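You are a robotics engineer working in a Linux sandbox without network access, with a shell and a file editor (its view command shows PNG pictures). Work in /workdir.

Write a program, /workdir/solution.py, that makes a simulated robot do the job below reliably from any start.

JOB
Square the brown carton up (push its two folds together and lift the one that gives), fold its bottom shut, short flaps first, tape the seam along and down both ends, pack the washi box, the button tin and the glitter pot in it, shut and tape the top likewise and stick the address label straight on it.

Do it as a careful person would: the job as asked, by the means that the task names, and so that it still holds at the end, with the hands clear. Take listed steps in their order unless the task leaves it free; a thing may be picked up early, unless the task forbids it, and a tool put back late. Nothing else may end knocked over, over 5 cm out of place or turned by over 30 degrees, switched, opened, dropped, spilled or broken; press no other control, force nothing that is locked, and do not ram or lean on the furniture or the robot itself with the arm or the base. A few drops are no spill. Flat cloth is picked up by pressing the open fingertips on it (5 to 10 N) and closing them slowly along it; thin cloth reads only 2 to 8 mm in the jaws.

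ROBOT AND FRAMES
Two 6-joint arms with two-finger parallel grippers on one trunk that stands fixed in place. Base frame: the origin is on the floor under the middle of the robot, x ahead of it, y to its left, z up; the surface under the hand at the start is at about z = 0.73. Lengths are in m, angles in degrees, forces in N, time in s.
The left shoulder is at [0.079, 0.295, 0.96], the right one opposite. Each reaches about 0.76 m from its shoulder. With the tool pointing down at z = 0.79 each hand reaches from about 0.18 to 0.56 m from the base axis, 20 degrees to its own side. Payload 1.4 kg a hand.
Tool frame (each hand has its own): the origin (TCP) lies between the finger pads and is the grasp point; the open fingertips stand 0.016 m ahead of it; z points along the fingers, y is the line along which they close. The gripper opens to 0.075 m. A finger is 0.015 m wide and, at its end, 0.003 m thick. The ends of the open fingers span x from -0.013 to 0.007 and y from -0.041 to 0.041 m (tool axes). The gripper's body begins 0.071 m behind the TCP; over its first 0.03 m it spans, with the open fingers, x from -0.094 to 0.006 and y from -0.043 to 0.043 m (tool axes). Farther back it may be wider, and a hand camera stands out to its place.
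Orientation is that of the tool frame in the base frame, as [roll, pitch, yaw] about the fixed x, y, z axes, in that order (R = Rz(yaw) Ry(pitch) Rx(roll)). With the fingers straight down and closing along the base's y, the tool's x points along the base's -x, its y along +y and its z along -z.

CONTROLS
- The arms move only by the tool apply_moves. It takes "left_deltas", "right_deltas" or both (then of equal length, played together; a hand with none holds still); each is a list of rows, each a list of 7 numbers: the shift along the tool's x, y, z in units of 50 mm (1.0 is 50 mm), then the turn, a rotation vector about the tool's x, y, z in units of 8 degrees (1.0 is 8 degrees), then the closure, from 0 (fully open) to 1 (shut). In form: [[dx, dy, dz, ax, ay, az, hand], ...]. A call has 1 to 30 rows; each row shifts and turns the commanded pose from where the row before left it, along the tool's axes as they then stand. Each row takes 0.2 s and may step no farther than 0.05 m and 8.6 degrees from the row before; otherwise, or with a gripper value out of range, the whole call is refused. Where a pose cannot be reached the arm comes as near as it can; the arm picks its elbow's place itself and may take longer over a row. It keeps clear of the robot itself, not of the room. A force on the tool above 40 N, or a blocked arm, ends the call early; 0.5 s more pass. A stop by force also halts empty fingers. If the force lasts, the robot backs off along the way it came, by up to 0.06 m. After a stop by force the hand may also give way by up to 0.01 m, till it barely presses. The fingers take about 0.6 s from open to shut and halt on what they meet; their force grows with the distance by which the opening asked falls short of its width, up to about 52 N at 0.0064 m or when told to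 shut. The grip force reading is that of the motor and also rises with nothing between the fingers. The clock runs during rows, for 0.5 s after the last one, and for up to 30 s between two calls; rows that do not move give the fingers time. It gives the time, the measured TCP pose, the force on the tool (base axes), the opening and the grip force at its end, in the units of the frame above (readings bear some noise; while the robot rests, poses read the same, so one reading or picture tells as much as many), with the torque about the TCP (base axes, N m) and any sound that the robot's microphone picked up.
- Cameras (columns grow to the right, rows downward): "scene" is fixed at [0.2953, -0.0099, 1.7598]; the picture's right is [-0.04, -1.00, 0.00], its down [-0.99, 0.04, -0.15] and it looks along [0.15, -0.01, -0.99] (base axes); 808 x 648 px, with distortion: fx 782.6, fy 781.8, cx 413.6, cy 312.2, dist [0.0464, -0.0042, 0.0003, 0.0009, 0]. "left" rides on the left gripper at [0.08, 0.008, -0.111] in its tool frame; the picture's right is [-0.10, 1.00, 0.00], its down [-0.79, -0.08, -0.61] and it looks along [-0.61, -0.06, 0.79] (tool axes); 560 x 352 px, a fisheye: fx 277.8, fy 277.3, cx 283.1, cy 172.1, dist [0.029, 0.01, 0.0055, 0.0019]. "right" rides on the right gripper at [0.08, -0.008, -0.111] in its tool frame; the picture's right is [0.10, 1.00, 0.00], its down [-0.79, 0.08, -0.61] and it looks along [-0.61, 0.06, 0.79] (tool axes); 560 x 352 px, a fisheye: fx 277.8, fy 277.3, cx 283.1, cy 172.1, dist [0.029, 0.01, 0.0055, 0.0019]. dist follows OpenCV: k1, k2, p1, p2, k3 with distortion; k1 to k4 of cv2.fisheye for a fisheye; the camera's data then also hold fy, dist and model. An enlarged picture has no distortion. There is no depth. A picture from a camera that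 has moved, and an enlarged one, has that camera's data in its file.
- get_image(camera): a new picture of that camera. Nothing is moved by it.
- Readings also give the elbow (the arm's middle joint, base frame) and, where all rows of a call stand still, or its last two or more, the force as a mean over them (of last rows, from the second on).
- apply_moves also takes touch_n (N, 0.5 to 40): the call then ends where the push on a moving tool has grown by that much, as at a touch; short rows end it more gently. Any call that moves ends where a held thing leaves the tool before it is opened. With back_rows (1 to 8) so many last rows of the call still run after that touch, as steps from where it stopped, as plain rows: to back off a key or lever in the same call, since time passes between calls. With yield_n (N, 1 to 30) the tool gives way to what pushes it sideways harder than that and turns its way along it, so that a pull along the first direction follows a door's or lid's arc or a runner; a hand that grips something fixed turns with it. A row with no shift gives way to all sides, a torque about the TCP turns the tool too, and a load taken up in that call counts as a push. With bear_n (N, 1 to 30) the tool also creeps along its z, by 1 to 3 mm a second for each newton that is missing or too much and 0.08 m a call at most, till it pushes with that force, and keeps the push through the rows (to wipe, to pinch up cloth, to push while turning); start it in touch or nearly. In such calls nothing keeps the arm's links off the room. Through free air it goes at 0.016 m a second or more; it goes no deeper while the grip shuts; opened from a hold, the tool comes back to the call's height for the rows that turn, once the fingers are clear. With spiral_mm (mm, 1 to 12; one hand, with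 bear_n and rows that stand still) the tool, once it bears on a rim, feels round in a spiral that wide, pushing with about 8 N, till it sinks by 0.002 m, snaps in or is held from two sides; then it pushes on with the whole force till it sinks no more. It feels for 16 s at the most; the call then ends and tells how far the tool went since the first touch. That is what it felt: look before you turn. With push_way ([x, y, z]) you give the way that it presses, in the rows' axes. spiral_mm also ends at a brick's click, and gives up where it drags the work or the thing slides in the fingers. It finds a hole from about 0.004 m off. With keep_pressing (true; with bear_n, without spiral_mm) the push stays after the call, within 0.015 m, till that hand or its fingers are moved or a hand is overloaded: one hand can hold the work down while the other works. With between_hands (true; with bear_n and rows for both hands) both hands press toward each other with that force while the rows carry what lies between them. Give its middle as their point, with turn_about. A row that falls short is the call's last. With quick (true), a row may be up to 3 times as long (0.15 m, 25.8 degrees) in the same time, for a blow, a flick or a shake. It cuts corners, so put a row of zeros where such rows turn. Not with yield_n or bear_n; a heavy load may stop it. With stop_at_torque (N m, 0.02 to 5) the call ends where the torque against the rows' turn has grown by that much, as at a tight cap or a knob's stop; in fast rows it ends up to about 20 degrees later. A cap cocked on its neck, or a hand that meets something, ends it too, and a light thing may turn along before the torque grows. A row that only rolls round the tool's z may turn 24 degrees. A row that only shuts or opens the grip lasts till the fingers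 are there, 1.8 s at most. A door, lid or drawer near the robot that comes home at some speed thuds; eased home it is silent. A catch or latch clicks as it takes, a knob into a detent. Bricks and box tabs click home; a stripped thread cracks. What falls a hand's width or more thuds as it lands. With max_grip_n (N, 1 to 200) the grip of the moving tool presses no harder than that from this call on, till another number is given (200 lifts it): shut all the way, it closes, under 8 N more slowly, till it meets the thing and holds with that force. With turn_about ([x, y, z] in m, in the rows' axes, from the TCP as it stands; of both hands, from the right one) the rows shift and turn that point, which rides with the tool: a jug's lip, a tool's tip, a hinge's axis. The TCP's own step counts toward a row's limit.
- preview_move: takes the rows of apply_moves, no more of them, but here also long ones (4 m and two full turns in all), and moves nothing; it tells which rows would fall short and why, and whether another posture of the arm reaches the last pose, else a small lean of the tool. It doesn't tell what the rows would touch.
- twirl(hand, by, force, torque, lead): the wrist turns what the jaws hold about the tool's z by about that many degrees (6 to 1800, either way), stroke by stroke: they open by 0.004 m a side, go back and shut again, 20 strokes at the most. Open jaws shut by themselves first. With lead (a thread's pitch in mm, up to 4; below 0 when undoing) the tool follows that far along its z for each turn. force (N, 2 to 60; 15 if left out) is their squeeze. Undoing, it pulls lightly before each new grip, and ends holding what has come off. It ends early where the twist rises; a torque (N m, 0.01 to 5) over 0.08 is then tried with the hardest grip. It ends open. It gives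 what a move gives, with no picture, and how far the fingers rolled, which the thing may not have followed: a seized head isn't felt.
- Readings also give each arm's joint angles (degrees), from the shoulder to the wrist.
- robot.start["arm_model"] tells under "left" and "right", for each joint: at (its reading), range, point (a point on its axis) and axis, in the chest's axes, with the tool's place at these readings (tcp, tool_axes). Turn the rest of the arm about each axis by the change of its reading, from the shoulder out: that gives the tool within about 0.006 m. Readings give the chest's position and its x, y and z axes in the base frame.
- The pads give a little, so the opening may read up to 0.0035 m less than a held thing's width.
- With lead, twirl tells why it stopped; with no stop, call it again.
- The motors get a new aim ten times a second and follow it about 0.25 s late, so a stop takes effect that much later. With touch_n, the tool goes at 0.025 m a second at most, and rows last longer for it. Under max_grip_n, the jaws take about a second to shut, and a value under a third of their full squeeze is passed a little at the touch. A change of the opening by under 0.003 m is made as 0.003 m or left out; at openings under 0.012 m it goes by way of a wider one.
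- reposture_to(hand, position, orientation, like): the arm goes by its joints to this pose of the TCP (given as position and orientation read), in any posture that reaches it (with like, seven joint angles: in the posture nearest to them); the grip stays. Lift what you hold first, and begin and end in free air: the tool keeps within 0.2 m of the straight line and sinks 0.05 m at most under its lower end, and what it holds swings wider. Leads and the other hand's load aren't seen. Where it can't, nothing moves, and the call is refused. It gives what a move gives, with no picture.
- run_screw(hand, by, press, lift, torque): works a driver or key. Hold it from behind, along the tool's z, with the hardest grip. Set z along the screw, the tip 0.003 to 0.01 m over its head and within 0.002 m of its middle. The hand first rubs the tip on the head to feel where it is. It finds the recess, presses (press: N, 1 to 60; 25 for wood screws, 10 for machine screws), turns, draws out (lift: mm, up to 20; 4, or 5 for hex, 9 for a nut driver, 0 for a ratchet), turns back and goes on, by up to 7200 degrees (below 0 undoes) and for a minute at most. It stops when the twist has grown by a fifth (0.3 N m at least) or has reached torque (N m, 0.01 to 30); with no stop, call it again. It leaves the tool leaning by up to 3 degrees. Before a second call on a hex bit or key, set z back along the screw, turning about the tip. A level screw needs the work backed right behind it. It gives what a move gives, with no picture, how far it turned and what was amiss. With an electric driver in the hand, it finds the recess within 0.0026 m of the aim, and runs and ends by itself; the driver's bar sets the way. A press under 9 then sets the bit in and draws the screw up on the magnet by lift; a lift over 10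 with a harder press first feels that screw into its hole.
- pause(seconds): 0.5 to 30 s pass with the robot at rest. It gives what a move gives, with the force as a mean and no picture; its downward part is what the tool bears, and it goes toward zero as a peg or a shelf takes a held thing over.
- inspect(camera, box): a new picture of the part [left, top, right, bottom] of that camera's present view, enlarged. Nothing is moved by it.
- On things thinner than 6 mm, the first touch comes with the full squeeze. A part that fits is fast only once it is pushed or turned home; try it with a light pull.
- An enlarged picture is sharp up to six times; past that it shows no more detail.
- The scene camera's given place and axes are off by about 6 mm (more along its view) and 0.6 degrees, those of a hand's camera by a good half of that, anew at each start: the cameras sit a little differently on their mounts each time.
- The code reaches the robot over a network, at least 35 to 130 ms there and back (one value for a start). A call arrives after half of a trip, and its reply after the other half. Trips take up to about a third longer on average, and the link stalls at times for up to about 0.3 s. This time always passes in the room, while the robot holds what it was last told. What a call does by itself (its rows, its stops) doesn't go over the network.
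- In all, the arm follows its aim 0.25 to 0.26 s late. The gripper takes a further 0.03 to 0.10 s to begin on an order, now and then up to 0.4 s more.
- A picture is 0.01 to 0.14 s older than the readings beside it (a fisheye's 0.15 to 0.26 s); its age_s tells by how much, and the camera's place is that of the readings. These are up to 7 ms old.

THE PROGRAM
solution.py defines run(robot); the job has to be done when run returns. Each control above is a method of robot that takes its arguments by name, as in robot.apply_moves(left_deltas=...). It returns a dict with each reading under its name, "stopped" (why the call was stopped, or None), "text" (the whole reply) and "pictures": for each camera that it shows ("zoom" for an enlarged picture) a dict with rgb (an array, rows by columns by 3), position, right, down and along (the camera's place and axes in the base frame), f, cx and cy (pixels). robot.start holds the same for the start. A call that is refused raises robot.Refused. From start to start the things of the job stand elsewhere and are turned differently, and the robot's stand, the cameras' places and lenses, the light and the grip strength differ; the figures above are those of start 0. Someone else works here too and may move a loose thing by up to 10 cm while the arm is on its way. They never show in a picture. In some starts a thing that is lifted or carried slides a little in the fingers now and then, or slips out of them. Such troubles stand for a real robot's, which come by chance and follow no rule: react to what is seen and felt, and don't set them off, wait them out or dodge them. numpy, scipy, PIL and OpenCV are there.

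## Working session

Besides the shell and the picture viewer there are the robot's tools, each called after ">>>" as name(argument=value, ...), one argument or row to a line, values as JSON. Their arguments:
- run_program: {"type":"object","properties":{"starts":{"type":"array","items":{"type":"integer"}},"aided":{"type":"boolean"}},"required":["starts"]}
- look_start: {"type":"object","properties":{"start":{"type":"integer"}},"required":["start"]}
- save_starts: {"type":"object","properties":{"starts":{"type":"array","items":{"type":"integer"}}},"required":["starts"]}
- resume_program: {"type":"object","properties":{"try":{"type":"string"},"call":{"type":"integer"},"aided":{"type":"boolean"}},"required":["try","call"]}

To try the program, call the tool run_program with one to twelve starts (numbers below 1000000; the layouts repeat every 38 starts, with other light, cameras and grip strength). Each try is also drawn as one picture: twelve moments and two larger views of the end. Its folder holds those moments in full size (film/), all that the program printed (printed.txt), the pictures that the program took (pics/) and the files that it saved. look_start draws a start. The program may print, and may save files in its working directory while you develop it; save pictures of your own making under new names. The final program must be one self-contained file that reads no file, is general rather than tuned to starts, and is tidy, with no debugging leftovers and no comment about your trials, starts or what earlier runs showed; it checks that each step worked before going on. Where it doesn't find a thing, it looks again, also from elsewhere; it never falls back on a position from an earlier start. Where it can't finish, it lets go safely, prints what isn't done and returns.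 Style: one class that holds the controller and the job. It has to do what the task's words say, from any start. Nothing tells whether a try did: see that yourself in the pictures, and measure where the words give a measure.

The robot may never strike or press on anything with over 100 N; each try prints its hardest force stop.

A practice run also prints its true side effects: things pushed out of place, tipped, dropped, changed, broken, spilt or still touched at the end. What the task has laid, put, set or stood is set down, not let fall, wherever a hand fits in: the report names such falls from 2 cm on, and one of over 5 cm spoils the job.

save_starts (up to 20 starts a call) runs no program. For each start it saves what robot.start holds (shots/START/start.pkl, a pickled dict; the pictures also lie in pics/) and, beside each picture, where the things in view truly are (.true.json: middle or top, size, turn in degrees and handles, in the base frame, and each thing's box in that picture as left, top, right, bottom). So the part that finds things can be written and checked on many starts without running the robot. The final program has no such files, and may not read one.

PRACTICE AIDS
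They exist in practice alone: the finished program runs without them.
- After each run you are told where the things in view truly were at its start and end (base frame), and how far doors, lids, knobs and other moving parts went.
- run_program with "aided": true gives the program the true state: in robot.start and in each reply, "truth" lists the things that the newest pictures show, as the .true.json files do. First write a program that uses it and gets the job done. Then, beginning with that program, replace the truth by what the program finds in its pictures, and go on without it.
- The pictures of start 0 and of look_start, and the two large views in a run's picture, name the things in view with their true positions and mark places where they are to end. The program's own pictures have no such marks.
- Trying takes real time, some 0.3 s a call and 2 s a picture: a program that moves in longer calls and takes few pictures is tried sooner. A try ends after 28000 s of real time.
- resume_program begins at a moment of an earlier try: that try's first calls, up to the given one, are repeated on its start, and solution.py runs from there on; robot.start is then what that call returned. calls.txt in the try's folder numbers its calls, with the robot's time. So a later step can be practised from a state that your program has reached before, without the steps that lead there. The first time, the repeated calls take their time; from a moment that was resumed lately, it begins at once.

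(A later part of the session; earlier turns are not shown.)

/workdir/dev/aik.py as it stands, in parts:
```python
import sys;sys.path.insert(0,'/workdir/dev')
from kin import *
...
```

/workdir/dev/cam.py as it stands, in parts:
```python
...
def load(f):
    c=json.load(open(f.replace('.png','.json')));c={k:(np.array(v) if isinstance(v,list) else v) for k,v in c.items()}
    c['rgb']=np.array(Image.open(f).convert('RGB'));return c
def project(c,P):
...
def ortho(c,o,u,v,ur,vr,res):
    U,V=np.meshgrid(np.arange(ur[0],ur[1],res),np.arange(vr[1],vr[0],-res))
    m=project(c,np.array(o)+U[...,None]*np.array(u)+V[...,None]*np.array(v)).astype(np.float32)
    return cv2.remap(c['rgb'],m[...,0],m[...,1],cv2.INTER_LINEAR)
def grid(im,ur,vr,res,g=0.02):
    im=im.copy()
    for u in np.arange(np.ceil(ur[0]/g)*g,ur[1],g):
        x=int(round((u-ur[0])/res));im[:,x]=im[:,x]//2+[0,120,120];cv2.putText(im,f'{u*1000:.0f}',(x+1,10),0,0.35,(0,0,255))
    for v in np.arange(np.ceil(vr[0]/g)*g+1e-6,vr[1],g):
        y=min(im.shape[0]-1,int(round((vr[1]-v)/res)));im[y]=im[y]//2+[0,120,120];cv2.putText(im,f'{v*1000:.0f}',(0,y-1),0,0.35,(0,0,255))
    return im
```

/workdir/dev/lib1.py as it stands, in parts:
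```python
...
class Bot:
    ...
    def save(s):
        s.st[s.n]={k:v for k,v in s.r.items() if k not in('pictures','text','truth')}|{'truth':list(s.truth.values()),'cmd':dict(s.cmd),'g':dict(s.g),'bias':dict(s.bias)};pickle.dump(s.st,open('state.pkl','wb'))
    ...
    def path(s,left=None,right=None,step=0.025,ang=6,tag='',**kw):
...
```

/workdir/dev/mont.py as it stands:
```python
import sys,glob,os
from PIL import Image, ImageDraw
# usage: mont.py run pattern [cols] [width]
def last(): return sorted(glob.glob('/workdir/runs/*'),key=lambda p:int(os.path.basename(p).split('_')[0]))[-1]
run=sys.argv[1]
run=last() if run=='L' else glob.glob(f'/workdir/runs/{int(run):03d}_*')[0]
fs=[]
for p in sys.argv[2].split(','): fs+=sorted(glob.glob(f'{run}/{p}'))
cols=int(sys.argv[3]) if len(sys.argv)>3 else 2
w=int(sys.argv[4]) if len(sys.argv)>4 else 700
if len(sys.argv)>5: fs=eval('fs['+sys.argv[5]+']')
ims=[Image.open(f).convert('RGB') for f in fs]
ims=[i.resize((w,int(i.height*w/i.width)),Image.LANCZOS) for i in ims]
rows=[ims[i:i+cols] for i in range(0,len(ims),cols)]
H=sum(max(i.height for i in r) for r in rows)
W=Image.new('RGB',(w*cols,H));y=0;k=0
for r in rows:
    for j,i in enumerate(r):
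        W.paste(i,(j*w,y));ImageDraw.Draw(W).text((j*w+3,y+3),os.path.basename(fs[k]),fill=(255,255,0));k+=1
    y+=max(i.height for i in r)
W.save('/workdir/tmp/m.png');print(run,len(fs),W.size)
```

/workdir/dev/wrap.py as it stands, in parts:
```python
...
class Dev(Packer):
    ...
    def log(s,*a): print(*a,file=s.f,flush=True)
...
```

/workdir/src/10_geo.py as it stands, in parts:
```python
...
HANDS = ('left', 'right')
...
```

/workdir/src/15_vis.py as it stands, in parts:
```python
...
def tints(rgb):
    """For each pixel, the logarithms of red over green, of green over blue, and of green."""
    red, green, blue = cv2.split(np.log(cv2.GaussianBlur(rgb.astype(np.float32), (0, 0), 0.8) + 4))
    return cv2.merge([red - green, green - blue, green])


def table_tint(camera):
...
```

>>> run_program(
  starts=[13,5],
  aided=true,
)

```text
start 13: the program ran to its end; ended at 453 s after 224 calls; force stops 0; side effects: none; picture: runs/076_start13/film.png
truly, at the start (base frame, m): brown carton middle [0.43, -0.195, 0.732], turned -97.0 degrees; washi box middle [0.442, 0.074, 0.75], turned -70.0 degrees; brown carton inside top [0.388, -0.189, 0.813], turned -97.0 degrees; button tin middle [0.503, 0.149, 0.752], turned -57.0 degrees; glitter pot middle [0.538, 0.066, 0.761], turned -67.0 degrees; address label middle [0.628, 0.153, 0.811], turned -67.0 degrees; brown carton left bottom flap middle [0.349, -0.154, 0.738], turned to 0.0 degrees (shut 90.0, open 0.0); brown carton front bottom flap middle [0.342, -0.184, 0.732], turned to 0.0 degrees (shut 90.0, open 0.0); brown carton left wall middle [0.434, -0.165, 0.738], turned to 2.0 degrees (shut 90.0, open 0.0); brown carton back bottom flap middle [0.322, -0.342, 0.741],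 turned to 0.0 degrees (shut 90.0, open 0.0); brown carton left top flap middle [0.518, -0.175, 0.738], turned to 0.0 degrees (shut 90.0, open 0.0); card mat middle [0.562, 0.125, 0.733], turned -67.0 degrees; brown carton front top flap middle [0.518, -0.206, 0.732], turned to 0.0 degrees (shut 90.0, open 0.0); brown carton back wall middle [0.41, -0.353, 0.741], turned to 178.0 degrees (shut 90.0, open 0.0); brown carton right bottom flap middle [0.322, -0.373, 0.735], turned to -0.0 degrees (shut 90.0, open 0.0); brown carton right wall middle [0.407, -0.383, 0.735], turned to 2.0 degrees (shut 90.0, open 0.0)
truly, at the end (base frame, m): brown carton middle [0.45, -0.096, 0.859], turned 162.0 degrees; washi box middle [0.442, 0.074, 0.75], turned -70.0 degrees; brown carton inside top [0.425, -0.174, 0.901], turned 162.0 degrees; button tin middle [0.503, 0.149, 0.752], turned -57.0 degrees; glitter pot middle [0.538, 0.066, 0.761], turned -67.0 degrees; address label middle [0.628, 0.153, 0.811], turned -67.0 degrees
truly, parts that move: brown carton left bottom flap turns from 90 (shut) to 0 (open) degrees: 0 at the start, 0 to 121.4 on the way, 90 at the end; brown carton front bottom flap turns from 90 (shut) to 0 (open) degrees: 0 at the start, -1.5 to 90.3 on the way, 90.3 at the end; brown carton left wall turns from 90 (shut) to 0 (open) degrees: 2 at the start, 2 to 135 on the way, 90 at the end; brown carton back bottom flap turns from 90 (shut) to 0 (open) degrees: 0 at the start, -17.9 to 90.3 on the way, 90.3 at the end; brown carton left top flap turns from 90 (shut) to 0 (open) degrees: 0 at the start, 0 to 0 on the way, 0 at the end; brown carton front top flap turns from 90 (shut) to 0 (open) degrees: 0 at the start, -3.1 to 1 on the way, -0.1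 at the end; brown carton back wall turns from 90 (shut) to 0 (open) degrees: 178 at the start, 45 to 178 on the way, 90 at the end; brown carton right bottom flap turns from 90 (shut) to 0 (open) degrees: -0 at the start, -0 to 117.7 on the way, 90 at the end
Stopped because the carton could not be brought into place. Not done: close bottom, pack goods, close top, stick label, put gun back

start 5: the program ran to its end; ended at 181 s after 98 calls; force stops 0; side effects: none; picture: runs/076_start5/film.png
truly, at the start (base frame, m): brown carton middle [0.417, -0.164, 0.732], turned -106.0 degrees; washi box middle [0.311, 0.07, 0.75], turned -56.0 degrees; brown carton inside top [0.377, -0.153, 0.813], turned -106.0 degrees; button tin middle [0.353, 0.157, 0.752], turned -43.0 degrees; glitter pot middle [0.406, 0.084, 0.761], turned -53.0 degrees; address label middle [0.473, 0.19, 0.811], turned -53.0 degrees; brown carton left bottom flap middle [0.343, -0.112, 0.738], turned to 0.0 degrees (shut 90.0, open 0.0); brown carton front bottom flap middle [0.332, -0.14, 0.732], turned to 0.0 degrees (shut 90.0, open 0.0); brown carton left wall middle [0.425, -0.135, 0.738], turned to 2.0 degrees (shut 90.0, open 0.0); card mat middle [0.416, 0.147, 0.733], turned -53.0 degrees; brown carton left top flap middle [0.507, -0.158, 0.738], turned to 0.0 degrees (shut 90.0, open 0.0); brown carton back bottom flap middle [0.288, -0.294, 0.741], turned to 0.0 degrees (shut 90.0, open 0.0); brown carton back wall middle [0.374, -0.318, 0.741], turned to 178.0 degrees (shut 90.0, open 0.0); brown carton front top flap middle [0.503, -0.188, 0.732], turned to 0.0 degrees (shut 90.0, open 0.0); label feeder middle [0.494, 0.206, 0.773], turned -53.0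 degrees; brown carton back top flap middle [0.459, -0.342, 0.741], turned to 0.0 degrees (shut 90.0, open 0.0)
truly, at the end (base frame, m): brown carton middle [0.367, -0.174, 0.732], turned -83.0 degrees; washi box middle [0.311, 0.07, 0.75], turned -56.0 degrees; brown carton inside top [0.325, -0.179, 0.813], turned -83.0 degrees; button tin middle [0.353, 0.157, 0.752], turned -43.0 degrees; glitter pot middle [0.406, 0.084, 0.761], turned -53.0 degrees; address label middle [0.473, 0.19, 0.811], turned -53.0 degrees; label feeder middle [0.494, 0.206, 0.773], turned -53.0 degrees; card mat middle [0.416, 0.147, 0.733], turned -53.0 degrees; brown carton left bottom flap middle [0.269, -0.069, 0.813], turned to -0.3 degrees (shut 90.0, open 0.0); brown carton left wall middle [0.354, -0.059, 0.813], turned to 92.9 degrees (shut 90.0, open 0.0)
truly, parts that move: brown carton left bottom flap turns from 90 (shut) to 0 (open) degrees: 0 at the start, -0.3 to 0 on the way, -0.3 at the end; brown carton front bottom flap turns from 90 (shut) to 0 (open) degrees: 0 at the start, 0 to 1 on the way, 1 at the end; brown carton left wall turns from 90 (shut) to 0 (open) degrees: 2 at the start, 2 to 135 on the way, 92.9 at the end; brown carton left top flap turns from 90 (shut) to 0 (open) degrees: 0 at the start, 0 to 0 on the way, 0 at the end; brown carton back bottom flap turns from 90 (shut) to 0 (open) degrees: 0 at the start, 0 to 0 on the way, 0 at the end; brown carton back wall turns from 90 (shut) to 0 (open) degrees: 178 at the start, 45 to 178 on the way, 87.1 at the end; brown carton front top flap turns from 90 (shut) to 0 (open) degrees: 0 at the start, 0 to 0 on the way, 0 at the end; brown carton back top flap turns from 90 (shut) to 0 (open) degrees: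 0 at the start, 0 to 0 on the way, 0 at the end
Stopped because <lambda> did not work. Not done: open carton, close bottom, pack goods, close top, stick label, put gun back
```

```bash
cd /workdir; cat > dev/keep.sh <<'E'
#!/bin/bash
# copy the pictures and look records of new runs to data/
cd /workdir; mkdir -p data
for d in runs/*; do b=$(basename $d); [ -f $d/looks.pkl ] && [ -d $d/pics ] && [ ! -d data/$b ] && { mkdir data/$b; cp $d/looks.pkl data/$b/; python3 - $d data/$b <<'P'
import sys,pickle,glob,shutil
f=open(sys.argv[1]+'/looks.pkl','rb');N=[0]
try:
    while True: N.append(pickle.load(f)['n'])
except EOFError: pass
for n in N:
    for p in glob.glob(f'{sys.argv[1]}/pics/{n:03d}_*'): shutil.copy(p,sys.argv[2])
P
}; done; du -sh data
E
chmod +x dev/keep.sh; dev/keep.sh; ls runs/076_start13/pics | wc -l; ls data/076_start13 | wc -l; df -h /workdir | tail -1
cat > dev/sm <<'E'
#!/bin/bash
# summary of a run's log: dev/sm 076_start13 [pattern]
cd /workdir; sed 's/\[ */[/g; s/  */ /g; s/-999/?/g; s/array//g; s/np.float64//g' runs/$1*/log.txt | grep -E "${2:-^ (rim|tube|gun|roller|not|no gun|sight|draw|label|LABEL)|stopped|out of|leant}" | cut -c1-${3:-170}
E
chmod +x dev/sm; dev/sm 076_start13; echo; dev/sm 076_start5
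```

```text
9.7M	data
62
17
/dev/vda        252G  1.8G   80G   3% /
 gun [[0.339, -0.542, 0.759]] -11.0 0
 gun [[0.339, -0.542, 0.759]] -11.0 0
 tube (([0.43 , -0.195, 0.73 ]), -7.0, 2.0) 0
 tube (([0.428, -0.171, 0.73 ]), 2.0, 2.0) 0
 tube (([0.433, -0.164, 0.73 ]), 3.0, 92.9) 0
 rim [0.414 -0.152 0.907] -5.8 [0. 0.1 0.7 1. ]
 rim [0.417 -0.155 0.907] -1.2 [71.3 69. -1.5 -1.9]
 rim [0.421 -0.164 0.911] -5.5 [87.7 87.7 52.7 52.6]
 rim [0.43 -0.173 0.911] 14.8 [87.3 87.3 52.4 52.2]
 gun [[0.327, -0.657, 0.759]] 22.0 0
 roller true [3 -158 -58] read [2 -161 -61] phi -20 side 3.5 M [-0.01, 0.02, 0.07]
 rim [0.43 -0.171 0.911] 14.6 [90. 90. 90.3 90.3]
 not standing []
 not standing []
 not standing []
 not standing []
 not standing []
 not standing []
 not standing []
 not standing []

 gun [[0.305, -0.573, 0.759]] 12.0 0
 gun [[0.305, -0.573, 0.759]] 12.0 0
 tube (([0.417, -0.164, 0.73 ]), -16.0, 2.0) 0
 tube (([0.366, -0.176, 0.73 ]), 4.0, 2.0) 0
 tube (([0.367, -0.174, 0.73 ]), 7.0, 92.9) 0
 83 141 stand_up:mo r [216 -185 963] e [-1 -2 61] [0 1 0] F [-1 0 0] o 75 m 15 right hand out of reach, approached as far as the arm can:row 2 (row 2: the arm would meet 
 not standing [[0.31, -0.064, 0.813]]
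 88 156 stand_up:mo r [217 -185 964] e [1 0 62] [0 0 0] F [0 0 2] o 75 m 15 right hand out of reach, approached as far as the arm can:row 2 (row 2: the arm would meet the
 not standing [[0.31, -0.064, 0.813]]
 93 170 stand_up:mo r [216 -186 964] e [-1 -2 62] [0 0 0] F [-2 0 2] o 75 m 15 right hand out of reach, approached as far as the arm can:row 2 (row 2: the arm would meet 
 not standing [[0.31, -0.064, 0.813]]
```

```bash
cd /workdir && ls runs/076_start13/pics | grep png | tr '\n' ' '; python3 - <<'E'
import pickle
f=open('/workdir/runs/076_start13/looks.pkl','rb')
try:
    while True: d=pickle.load(f);print(d['n'],d['by'][0],d['cam'],end=' | ')
except EOFError: pass
E
echo; sed -n 1,8p runs/076_start13/calls.txt | cut -c1-150; grep -h -o "the arm would meet.*" runs/076_start5/log.txt | head -1
```

```text
000_left.png 000_right.png 000_scene.png 002_scene.png 004_zoom.png 007_zoom.png 011_zoom.png 013_zoom.png 016_scene.png 017_scene.png 019_right.png 024_right.png 039_scene.png 061_zoom.png 099_zoom.png 113_zoom.png 127_zoom.png 143_zoom.png 152_zoom.png 161_right.png 170_zoom.png 189_right.png 192_zoom.png 200_zoom.png 209_zoom.png 218_zoom.png 227_zoom.png 236_zoom.png 244_zoom.png 253_zoom.png 262_zoom.png 2 calibrate scene | 4 show_fingertips scene | 6 show_fingertips scene | 9 show_fingertips scene | 11 show_fingertips scene | 13 prepare scene | 14 find_goods scene | 16 find_gun right | 20 sight_gun right | 32 find_tube scene | 50 find_tube scene | 80 find_tube scene | 91 find_carton scene | 102 find_carton scene | 115 find_carton scene | 123 find_carton scene | 131 sight_gun right | 139 roller_offset scene | 156 pic right | 158 find_carton scene | 166 find_carton scene | 174 find_carton scene | 182 find_carton scene | 190 find_carton scene | 198 find_carton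 scene | 206 find_carton scene | 214 find_carton scene | 222 find_carton scene | 
1 4.0 s apply_moves
2 4.1 s get_image
3 8.7 s apply_moves
4 8.8 s inspect
5 10.3 s apply_moves
6 10.4 s inspect
7 14.6 s apply_moves
8 18.0 s apply_moves
the arm would meet the robot's body; short by 0.013 m and 0.0 degrees)
```

```bash
cd /workdir && sed -i "s|else glob.glob(f'/workdir/runs/{int(run):03d}_\*')\[0\]|else glob.glob(f'/workdir/runs/{run}*')[0]|" dev/mont.py && python3 dev/mont.py 076_start13 'pics/*.png' 6 320 0:30
```

```text
/workdir/runs/076_start13 30 (1920, 1280)
```

View /workdir/tmp/m.png

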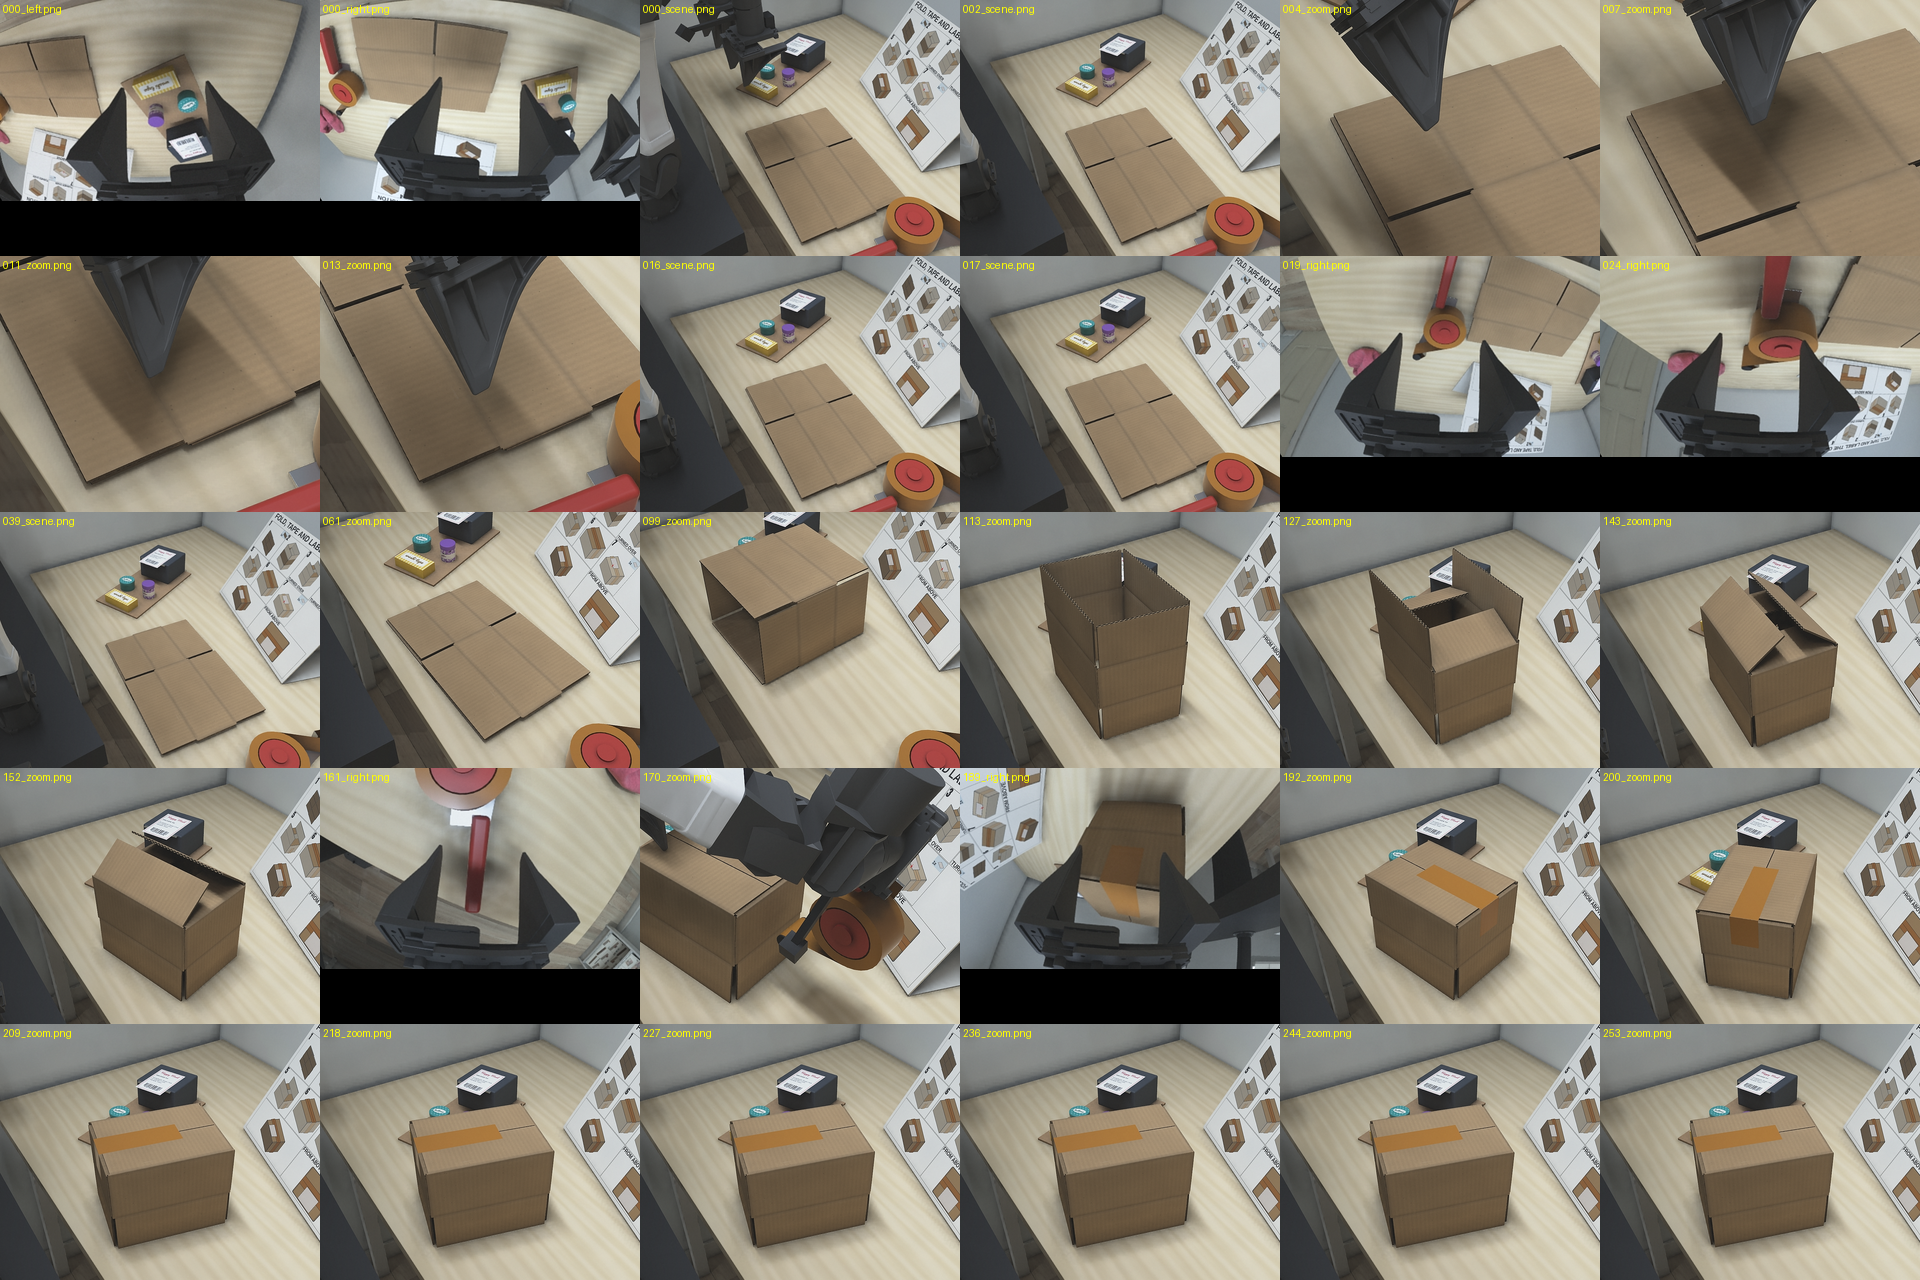

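```bash
cd /workdir && rm -rf data && cat > dev/keep.sh <<'E'
#!/bin/bash
# copy the pictures and look records of new runs to data/
cd /workdir; mkdir -p data
for d in runs/*; do b=$(basename $d); [ -s $d/looks.pkl ] && [ -d $d/pics ] && [ ! -d data/$b ] && { mkdir data/$b; cp $d/looks.pkl $d/pics/* data/$b/; }; done; du -sh data
E
dev/keep.sh; cat > dev/ds.py <<'E'
# dataset access: for d in looks('076*','find_carton'): d['camera'] (developed), d['T'] (truth by name)
import sys,glob,pickle,os,json,time
sys.path.insert(0,'/workdir/dev');import cam
from PIL import Image
for _f in sorted(glob.glob('/workdir/src/1*.py')): exec(open(_f).read())
np.set_printoptions(precision=3,suppress=True,linewidth=200)
def records(run):
    f=open(run+'/looks.pkl','rb');R=[]
    try:
        while True: R.append(pickle.load(f))
    except EOFError: pass
    P=sorted(glob.glob(run+'/*.png'),key=lambda p:int(os.path.basename(p).split('_')[0]))
    for d,p in zip(R,P[len(P)-len(R):]): d['file']=p;d['run']=os.path.basename(run);d['T']={t['name']:t for t in d['truth'] or []};d['name']=d['run'].replace('_start','/')+':'+str(d['n'])
    return R
def looks(pattern='*',by=None):
    for run in sorted(glob.glob('/workdir/data/'+pattern)):
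        R=records(run);W={}
        for d in R:
            if by and not any(b in d['by'][:2] for b in by.split()): continue
            k=d['cam']
            if k not in W: W[k]=(d.get('wood') or {}).get(k)
            if W[k] is None: W[k]=table_tint(cam.load(R[0]['file'] if k=='scene' else f'{run}/000_{k}.png'))
            c=cam.load(d['file']);c['tints']=tints(c['rgb'])-W[k];d['camera']=c
            yield d
def draw(c,parts,color=(0,255,0),im=None):
    im=c['rgb'].copy() if im is None else im
    for p in parts: cv2.polylines(im,[cv2.convexHull((project(c,p)*16).astype(np.int32))],True,color,1,cv2.LINE_AA,4)
    return im
def crop(im,c,parts,pad=25):
    u=project(c,np.vstack(parts));m=(u.min(0)+u.max(0))/2;h=(u.max(0)-u.min(0)).max()/2+pad
    return cv2.getRectSubPix(im,(int(2*h),int(2*h)),tuple(map(float,m)))
def show(ims,cols=5,w=380,names=None):
    ims=[cv2.resize(i,(w,int(w*i.shape[0]/i.shape[1])),interpolation=cv2.INTER_AREA) for i in ims];h=max(i.shape[0] for i in ims)
    W=np.zeros((h*((len(ims)+cols-1)//cols),w*cols,3),np.uint8)
    for k,i in enumerate(ims):
        if names: cv2.putText(i,names[k],(2,12),0,0.42,(255,255,0))
        W[k//cols*h:k//cols*h+i.shape[0],k%cols*w:k%cols*w+w]=i
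    Image.fromarray(W).save('/workdir/tmp/m.png')
E
cat > tmp/t.py <<'E'
exec(open('/workdir/dev/ds.py').read())
ims=[]
for d in looks('*','show_fingertips'):
    c=d['camera'];h=min(HANDS,key=lambda h:d['pose'][h][0][2]);p,R=d['pose'][h];print(c['rgb'].shape,round(float(c['f'])),d['opening'][h])
    ur=(-0.06,0.04);vr=(-0.06,0.04)
    ims.append(cam.grid(cam.ortho(c,p,R[:,0],R[:,2],ur,vr,0.0003),ur,vr,0.0003,0.01))
show(ims[:6],6,320)
E
python3 tmp/t.py
```

```text
28M	data
(648, 808, 3) 2455 0.0
(648, 808, 3) 2967 0.0
(648, 808, 3) 2410 0.0
(648, 808, 3) 1996 0.0
(648, 808, 3) 3138 0.0
(648, 808, 3) 3498 0.0
(648, 808, 3) 3250 0.0
(648, 808, 3) 2908 0.0
```

View /workdir/tmp/m.png

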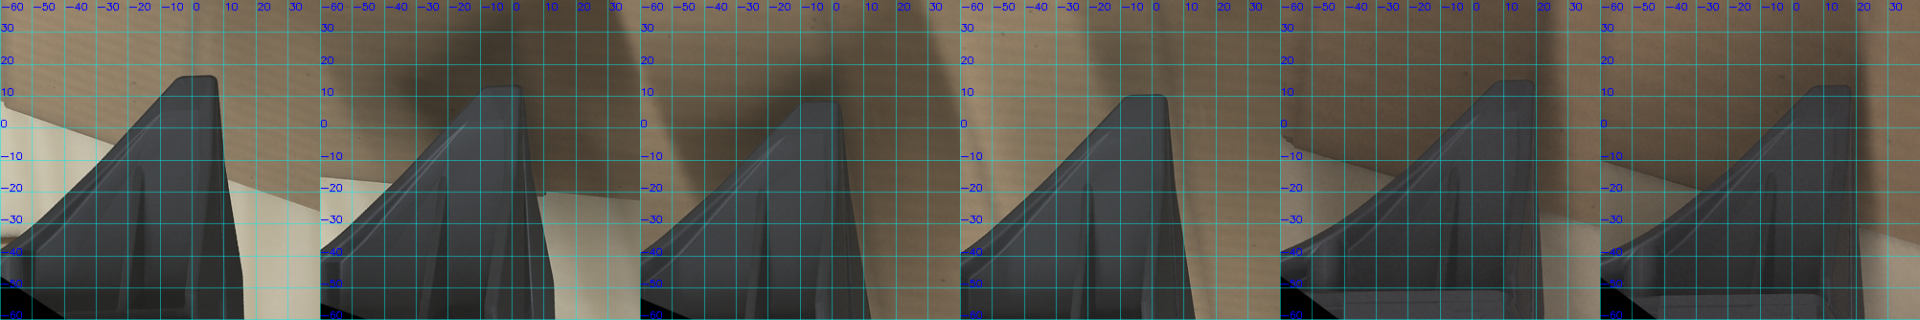

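```bash
cd /workdir && ls && ls src dev data runs | head -150 && wc -l src/*.py dev/*.py
```

```text
__pycache__
data
dev
pics
runs
shots
solution.py
src
start0
tmp
data:
076_start13
076_start5

dev:
aik.py
cam.py
caps.py
dry.py
dry2.py
ds.py
edges.json
geo.py
keep.sh
kin.py
lay.py
lg
lib0.py
lib1.py
mk.sh
mk2.sh
mont.py
sm
wrap.py

runs:
003_start30
004_start30
005_start2
006_start33
007_start33
008_start33
009_start33
010_start15
011_start26
012_start26
013_start26
014_start26
015_start22
016_start22
017_start22
018_start22
019_start22
020_start22
021_start22
022_start22
023_start22
024_start22
025_start22
026_start22
027_start22
028_start22
029_start22
030_start22
031_start22
032_start22
033_start22
034_start22
035_start22
036_start22
037_start22
038_start22
039_start22
040_start22
041_start22
042_start22
043_start22
044_start22
045_start22
046_start22
047_start22
048_start22
049_start22
050_start22
051_start22
052_start22
053_start22
054_start22
055_start22
056_start22
057_start22
058_start22
059_start22
060_start22
061_start22
062_start22
063_start22
064_start22
065_start22
066_start22
067_start22
068_start22
069_start22
070_start22
071_start22
072_start22
073_start22
074_start22
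075_start1
075_start13
075_start30
075_start35
075_start37
075_start4
076_start13
076_start5

src:
10_geo.py
15_vis.py
20_ctl.py
30_see.py
40_carton.py
50_tape.py
60_pack.py
70_label.py
80_job.py
  182 src/10_geo.py
   63 src/15_vis.py
  114 src/20_ctl.py
   37 src/30_see.py
  227 src/40_carton.py
   85 src/50_tape.py
  138 src/60_pack.py
  118 src/70_label.py
   90 src/80_job.py
   10 dev/aik.py
   27 dev/cam.py
   31 dev/caps.py
   23 dev/dry.py
   49 dev/dry2.py
   38 dev/ds.py
   22 dev/geo.py
   72 dev/kin.py
   22 dev/lay.py
   14 dev/lib0.py
  215 dev/lib1.py
   21 dev/mont.py
  165 dev/wrap.py
 1763 total
```

```bash
cd /workdir && cat src/10_geo.py src/15_vis.py
```

```text
"""Squares up, closes, packs, tapes and labels a carton with two arms."""
from collections import namedtuple

import cv2
import numpy as np
from scipy import ndimage, optimize
from scipy.spatial.transform import Rotation

X, Y, Z = np.eye(3)
DOWN = np.diag([-1.0, 1.0, -1.0])
HANDS = ('left', 'right')
SIDE = {'left': 1, 'right': -1}
OPEN, SHUT = 0.0, 1.0
JOINT_RANGE = np.array([[-148, 173], [-88, 118], [2, 175], [-88, 88], [2, 178], [-118, 118]])
STIFFNESS = np.array([300, 300, 300, 25, 14, 12])
FINGERTIP = 0.016

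TABLE = 0.73
HALF_LENGTH, HALF_WIDTH, WALL, FLAP, CARD = 0.1134, 0.0833, 0.096, 0.08, 0.0035
HEADING = 15
ROLLER, ROLLER_RADIUS = np.array([0.231, -0.034, 0.0]), 0.012
GUN_GRIP, GUN_MIDDLE, GUN_WEIGHT = np.array([0.035, 0.0, -0.007]), np.array([0.11, 0.012, 0.0]), 4.9
MAT, FLOOR = TABLE + 0.006, TABLE + 0.008
GOODS = {'washi box': (0.1, 0.046, 0.028), 'button tin': (0.052, 0.052, 0.032), 'glitter pot': (0.042, 0.042, 0.05)}
SLOTS = {'washi box': (-0.032, -0.032, 0), 'button tin': (-0.028, 0.064, -20), 'glitter pot': (0.03, -0.006, 0)}
HANDLE_HEIGHT, HANDLE_WIDTH = TABLE + 0.029, 0.022
LABEL_HEIGHT, LABEL_OFFSET = TABLE + 0.081, 0.036
UPENDED, UPRIGHT = TABLE + 0.177, TABLE + 0.097


def unit(vector):
    return np.asarray(vector, float) / np.linalg.norm(vector)


def sin(degrees):
    return np.sin(np.radians(degrees))


def cos(degrees):
    return np.cos(np.radians(degrees))


def wrap(degrees, period=360):
    return (degrees + period / 2) % period - period / 2


def turn(axis, degrees):
    x, y, z = unit(axis)
    cross = np.array([[0, -z, y], [z, 0, -x], [-y, x, 0]])
    return np.eye(3) + sin(degrees) * cross + (1 - cos(degrees)) * cross @ cross


def turn_vector(axes):
    return Rotation.from_matrix(axes).as_rotvec(degrees=True)


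def axes_from(z, x):
    z = unit(z)
    x = unit(x - z * (x @ z))
    return np.column_stack([x, np.cross(z, x), z])


def tip(point, axes):
    """The tool pose that puts the fingertips at a point."""
    return np.asarray(point, float) - FINGERTIP * axes[:, 2], axes


def leaning(hand, sideways, forward, yaw=0):
    """Tool axes with the fingers down, tilted toward the other hand and away from the robot."""
    return turn(Z, yaw) @ turn(X, -SIDE[hand] * sideways) @ turn(Y, -forward) @ DOWN


def slanting(hand, slope, forward, yaw):
    """Tool axes with the fingers sloping down toward the other hand, closing level, the camera on top."""
    return turn(Z, yaw) @ turn(Y, -forward) @ turn(X, -SIDE[hand] * (90 - slope)) @ turn(Z, -90 * -SIDE[hand]) @ DOWN


def joints(hand, position, axes):
    """Joint angles for a tool pose, and the arm's stretch (over 1: out of reach)."""
    mirror = -SIDE[hand]
    wrist = position - axes @ [0.044, 0, 0.1664] - [0.06, -0.3 * mirror, 0.96]
    heading = np.degrees(np.arctan2(wrist[1], wrist[0]))
    local = turn(Z, -heading) @ axes
    pitch, yaw = np.arctan2(-local[2, 2], local[0, 2]), np.arcsin(np.clip(local[1, 2], -1, 1))
    out = np.hypot(*wrist[:2]) - 0.02 - 0.074 * np.cos(pitch)
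    up = wrist[2] + 0.074 * np.sin(pitch)
    upper, fore, span = 0.264, 0.25224, np.hypot(out, up)
    shoulder = np.arctan2(out, up) - np.arccos(np.clip((upper**2 + span**2 - fore**2) / (2 * upper * span), -1, 1))
    elbow = np.pi + 0.24018 - np.arccos(np.clip((upper**2 + fore**2 - span**2) / (2 * upper * fore), -1, 1))
    back = np.array([np.sin(pitch), 0, np.cos(pitch)]) @ local
    roll = np.arctan2(back[1], -back[0])
    rest = np.degrees([shoulder, elbow, pitch - shoulder - elbow + np.pi / 2, np.pi / 2 - mirror * yaw, mirror * roll])
    return np.r_[mirror * heading, rest], span / (upper + fore)


def tool_pose(hand, angles):
    """The tool pose for joint angles."""
    mirror = -SIDE[hand]
    heading, shoulder, elbow, bend, yaw, roll = angles
    forearm = shoulder + elbow - 13.761
    arm = turn(Z, mirror * heading)
    link = arm @ turn(Y, shoulder + elbow + bend - 90)
    axes = link @ turn(Z, mirror * (90 - yaw)) @ axes_from(X, -Z) @ turn(Z, mirror * roll)
    wrist = arm @ (0.02 * X + 0.264 * turn(Y, shoulder) @ Z + 0.25224 * turn(Y, forearm) @ Z) + 0.074 * link @ X
    return wrist + [0.06, -0.3 * mirror, 0.96] + axes @ [0.044, 0, 0.1664], axes


def margin(hand, position, axes):
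    """How far a pose lies inside the arm's reach, in about degrees."""
    angles, stretch = joints(hand, position, axes)
    return min((angles - JOINT_RANGE[:, 0]).min(), (JOINT_RANGE[:, 1] - angles).min(), (1 - stretch) * 500)


NUDGES = [turn(axis, by) for axis in (X, Y, Z, X + Y, X - Y, X + Z, X - Z, Y + Z, Y - Z) for by in (2, -2)]


def eased(hand, position, axes, pivot):
    """The pose, tilted about a point of the tool as far as is needed to reach it."""
    point = position + axes @ pivot
    for _ in range(30):
        if margin(hand, point - axes @ pivot, axes) >= 2:
            break
        axes = max((nudge @ axes for nudge in NUDGES), key=lambda a: margin(hand, point - a @ pivot, a))
    return point - axes @ pivot, axes


def pushing(hand, position, axes, forces):
    """The aim at which the soft arm, at this pose, exerts the forces, each given with its point on the tool."""
    angles = joints(hand, position, axes)[0]
    poses = [tool_pose(hand, angles + step) for step in np.vstack([np.zeros(6), np.eye(6)])]
    torque = np.zeros(6)
    for point, force in forces:
        places = np.array([p + a @ point for p, a in poses])
        torque += np.degrees(places[1:] - places[0]) @ force
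    if not torque.any():
        return position, axes
    return tool_pose(hand, np.clip(angles + np.degrees(torque / STIFFNESS), *(JOINT_RANGE + [1, -1]).T))


# An upright box: the middle of its top, its turn, and its length, width and height.
Block = namedtuple('Block', 'top yaw size')

# The open hand as balls in the tool's axes: x, y, z and radius. The first two are the fingertips.
HAND_BALLS = np.array([(x, side * y, z, radius) for x, y, z, radius in (
    (-0.003, 0.038, 0.012, 0.007), (0, 0.038, -0.02, 0.008), (-0.025, 0.038, -0.012, 0.008), (-0.05, 0.038, -0.036, 0.008),
    (-0.08, 0.036, -0.064, 0.01), (-0.08, 0.03, -0.088, 0.016), (-0.008, 0.03, -0.088, 0.016), (-0.044, 0.01, -0.125, 0.04),
    (-0.044, 0.01, -0.17, 0.04), (0.04, 0, -0.122, 0.01), (0.088, 0.005, -0.12, 0.02)) for side in (1, -1)])


def distance(points, block):
    local = (points - block.top) @ turn(Z, block.yaw)
    local[..., :2] = abs(local[..., :2]) - np.array(block.size[:2]) / 2
    return np.linalg.norm(np.maximum(local, 0), axis=-1)


def balls(position, axes):
    return position + HAND_BALLS[:, :3] @ axes.T


def swept(hand, start, end, count):
    """Poses on the way between two sets of joint angles, raised at the shoulder where the hand would dip."""
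    way = np.linspace(start, end, count + 1)
    lowest = np.array([balls(*tool_pose(hand, angles))[:, 2].min() for angles in way])
    way[:, 1] -= 150 * np.maximum(np.linspace(lowest[0], lowest[-1], count + 1) - lowest, 0)
    return [tool_pose(hand, angles) for angles in way[1:]]


def gap(pose, other):
    """The least gap between two hands."""
    apart = np.linalg.norm(balls(*pose)[:, None] - balls(*other), axis=-1)
    return (apart - HAND_BALLS[:, 3] - HAND_BALLS[:, 3:]).min()


def clearance(position, axes, blocks):
    """The least gap between the hand and the blocks or the mat."""
    points, radii = balls(position, axes), HAND_BALLS[:, 3]
    return min((points[:, 2] - MAT - radii)[6:].min(), *((distance(points, block) - radii).min() for block in blocks))


PARKED = {hand: tip([0.06, 0.3 * SIDE[hand], 1.04] + radius * turn(Z, heading) @ X, leaning(hand, 0, 35, heading))
          for hand, heading, radius in (('left', -3, 0.22), ('right', -100, 0.3))}
CARRYING_HOLD, TAPING_HOLD = turn(Y, -25) @ DOWN, turn(Y, -20) @ turn(Z, 180) @ DOWN


def project(camera, points):
    way = np.asarray(points, float) - camera['position']
    x, y, z = (way @ camera[axis] for axis in ('right', 'down', 'along'))
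    k, z = camera.get('dist'), np.maximum(z, 0.01)
    if camera.get('model') == 'fisheye':
        radius = np.hypot(x, y) + 1e-9
        angle = np.arctan2(radius, z)
        scale = angle * np.polyval([*k[::-1], 1], angle**2) / radius
    else:
        square = (x * x + y * y) / z**2
        scale = (1 if k is None else 1 + k[0] * square + k[1] * square**2) / z
    return np.stack([camera['cx'] + camera['f'] * scale * x, camera['cy'] + camera.get('fy', camera['f']) * scale * y], axis=-1)


def sample(camera, image, points):
    """The values of an image where a grid of points shows in it, NaN outside of it."""
    pixels = project(camera, points).astype(np.float32)
    return cv2.remap(image, pixels[..., 0], pixels[..., 1], cv2.INTER_LINEAR, borderValue=(np.nan,) * 3)


def grid(xs, ys, z):
    return np.stack(np.broadcast_arrays(xs[:, None], ys[None], z), axis=-1)


def tints(rgb):
    """For each pixel, the logarithms of red over green, of green over blue, and of green."""
    red, green, blue = cv2.split(np.log(cv2.GaussianBlur(rgb.astype(np.float32), (0, 0), 0.8) + 4))
    return cv2.merge([red - green, green - blue, green])


def table_tint(camera):
    seen = sample(camera, tints(camera['rgb']), grid(np.arange(0.37, 0.72, 0.005), np.arange(-0.7, 0.42, 0.005), TABLE))
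    seen = seen[seen[..., 2] > np.nanpercentile(seen[..., 2], 90) - 0.6]
    tint = np.median(seen, axis=0)
    for _ in range(8):
        tint = np.median(seen[np.linalg.norm(seen[:, :2] - tint[:2], axis=1) < 0.08], axis=0)
    return tint


def steps(profile, width):
    """For each place of a profile, the mean of the values after it less that of the ones before."""
    return ndimage.correlate1d(profile, np.repeat([-1, 1], width) / width, mode='nearest')


def find_room(camera):
    """The table's front edge, and the wall and the standing leaflet as blocks."""
    xs, ys = np.arange(0.1, 1.0, 0.004), np.arange(-0.5, 0.7, 0.004)
    seen = sample(camera, camera['tints'], grid(xs, ys, TABLE))
    warmth, light = seen[..., 0] + seen[..., 1], seen[..., 2]
    rise = np.nan_to_num(steps(light.T, 3).T.clip(-0.2, 0.2) * (ndimage.shift(warmth, (-3, 0), order=0) > -0.1))
    edge = xs[np.argmax(rise[:, ys < 0.4].sum(axis=1) * (xs > 0.16) * (xs < 0.42))]
    wood = (abs(warmth) < 0.09) & (light > -0.5) & (xs > edge)[:, None]
    wall = max(0.41, ys[wood.sum(axis=0) > 10].max())
    white = (warmth < -0.15) & (light > -0.45) & (abs(xs - edge - 0.475) < 0.155)[:, None] & (ys < wall - 0.25)
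    parts, _ = ndimage.label(ndimage.binary_opening(white, np.ones((3, 3))))
    rows, columns = np.nonzero(parts == np.argmax(np.bincount(parts.ravel())[1:]) + 1)
    hull = cv2.approxPolyDP(cv2.convexHull(np.float32([xs[rows], ys[columns]]).T.copy()), 0.008, True)[:, 0]
    left, right = max(zip(hull, np.roll(hull, -1, axis=0)), key=lambda ends: ends[0][1] - ends[1][1])
    yaw = np.degrees(np.arctan2(right[0] - left[0], left[1] - right[1]))
    leaflet = Block(np.r_[left, TABLE + 0.28] + turn(Z, yaw) @ [0.12, -0.21, 0], yaw, (0.22, 0.42, 0.28))
    return edge, Block(np.array([0.5, wall + 0.06, 1.5]), 0, (1.5, 0.2, 1)), leaflet
```

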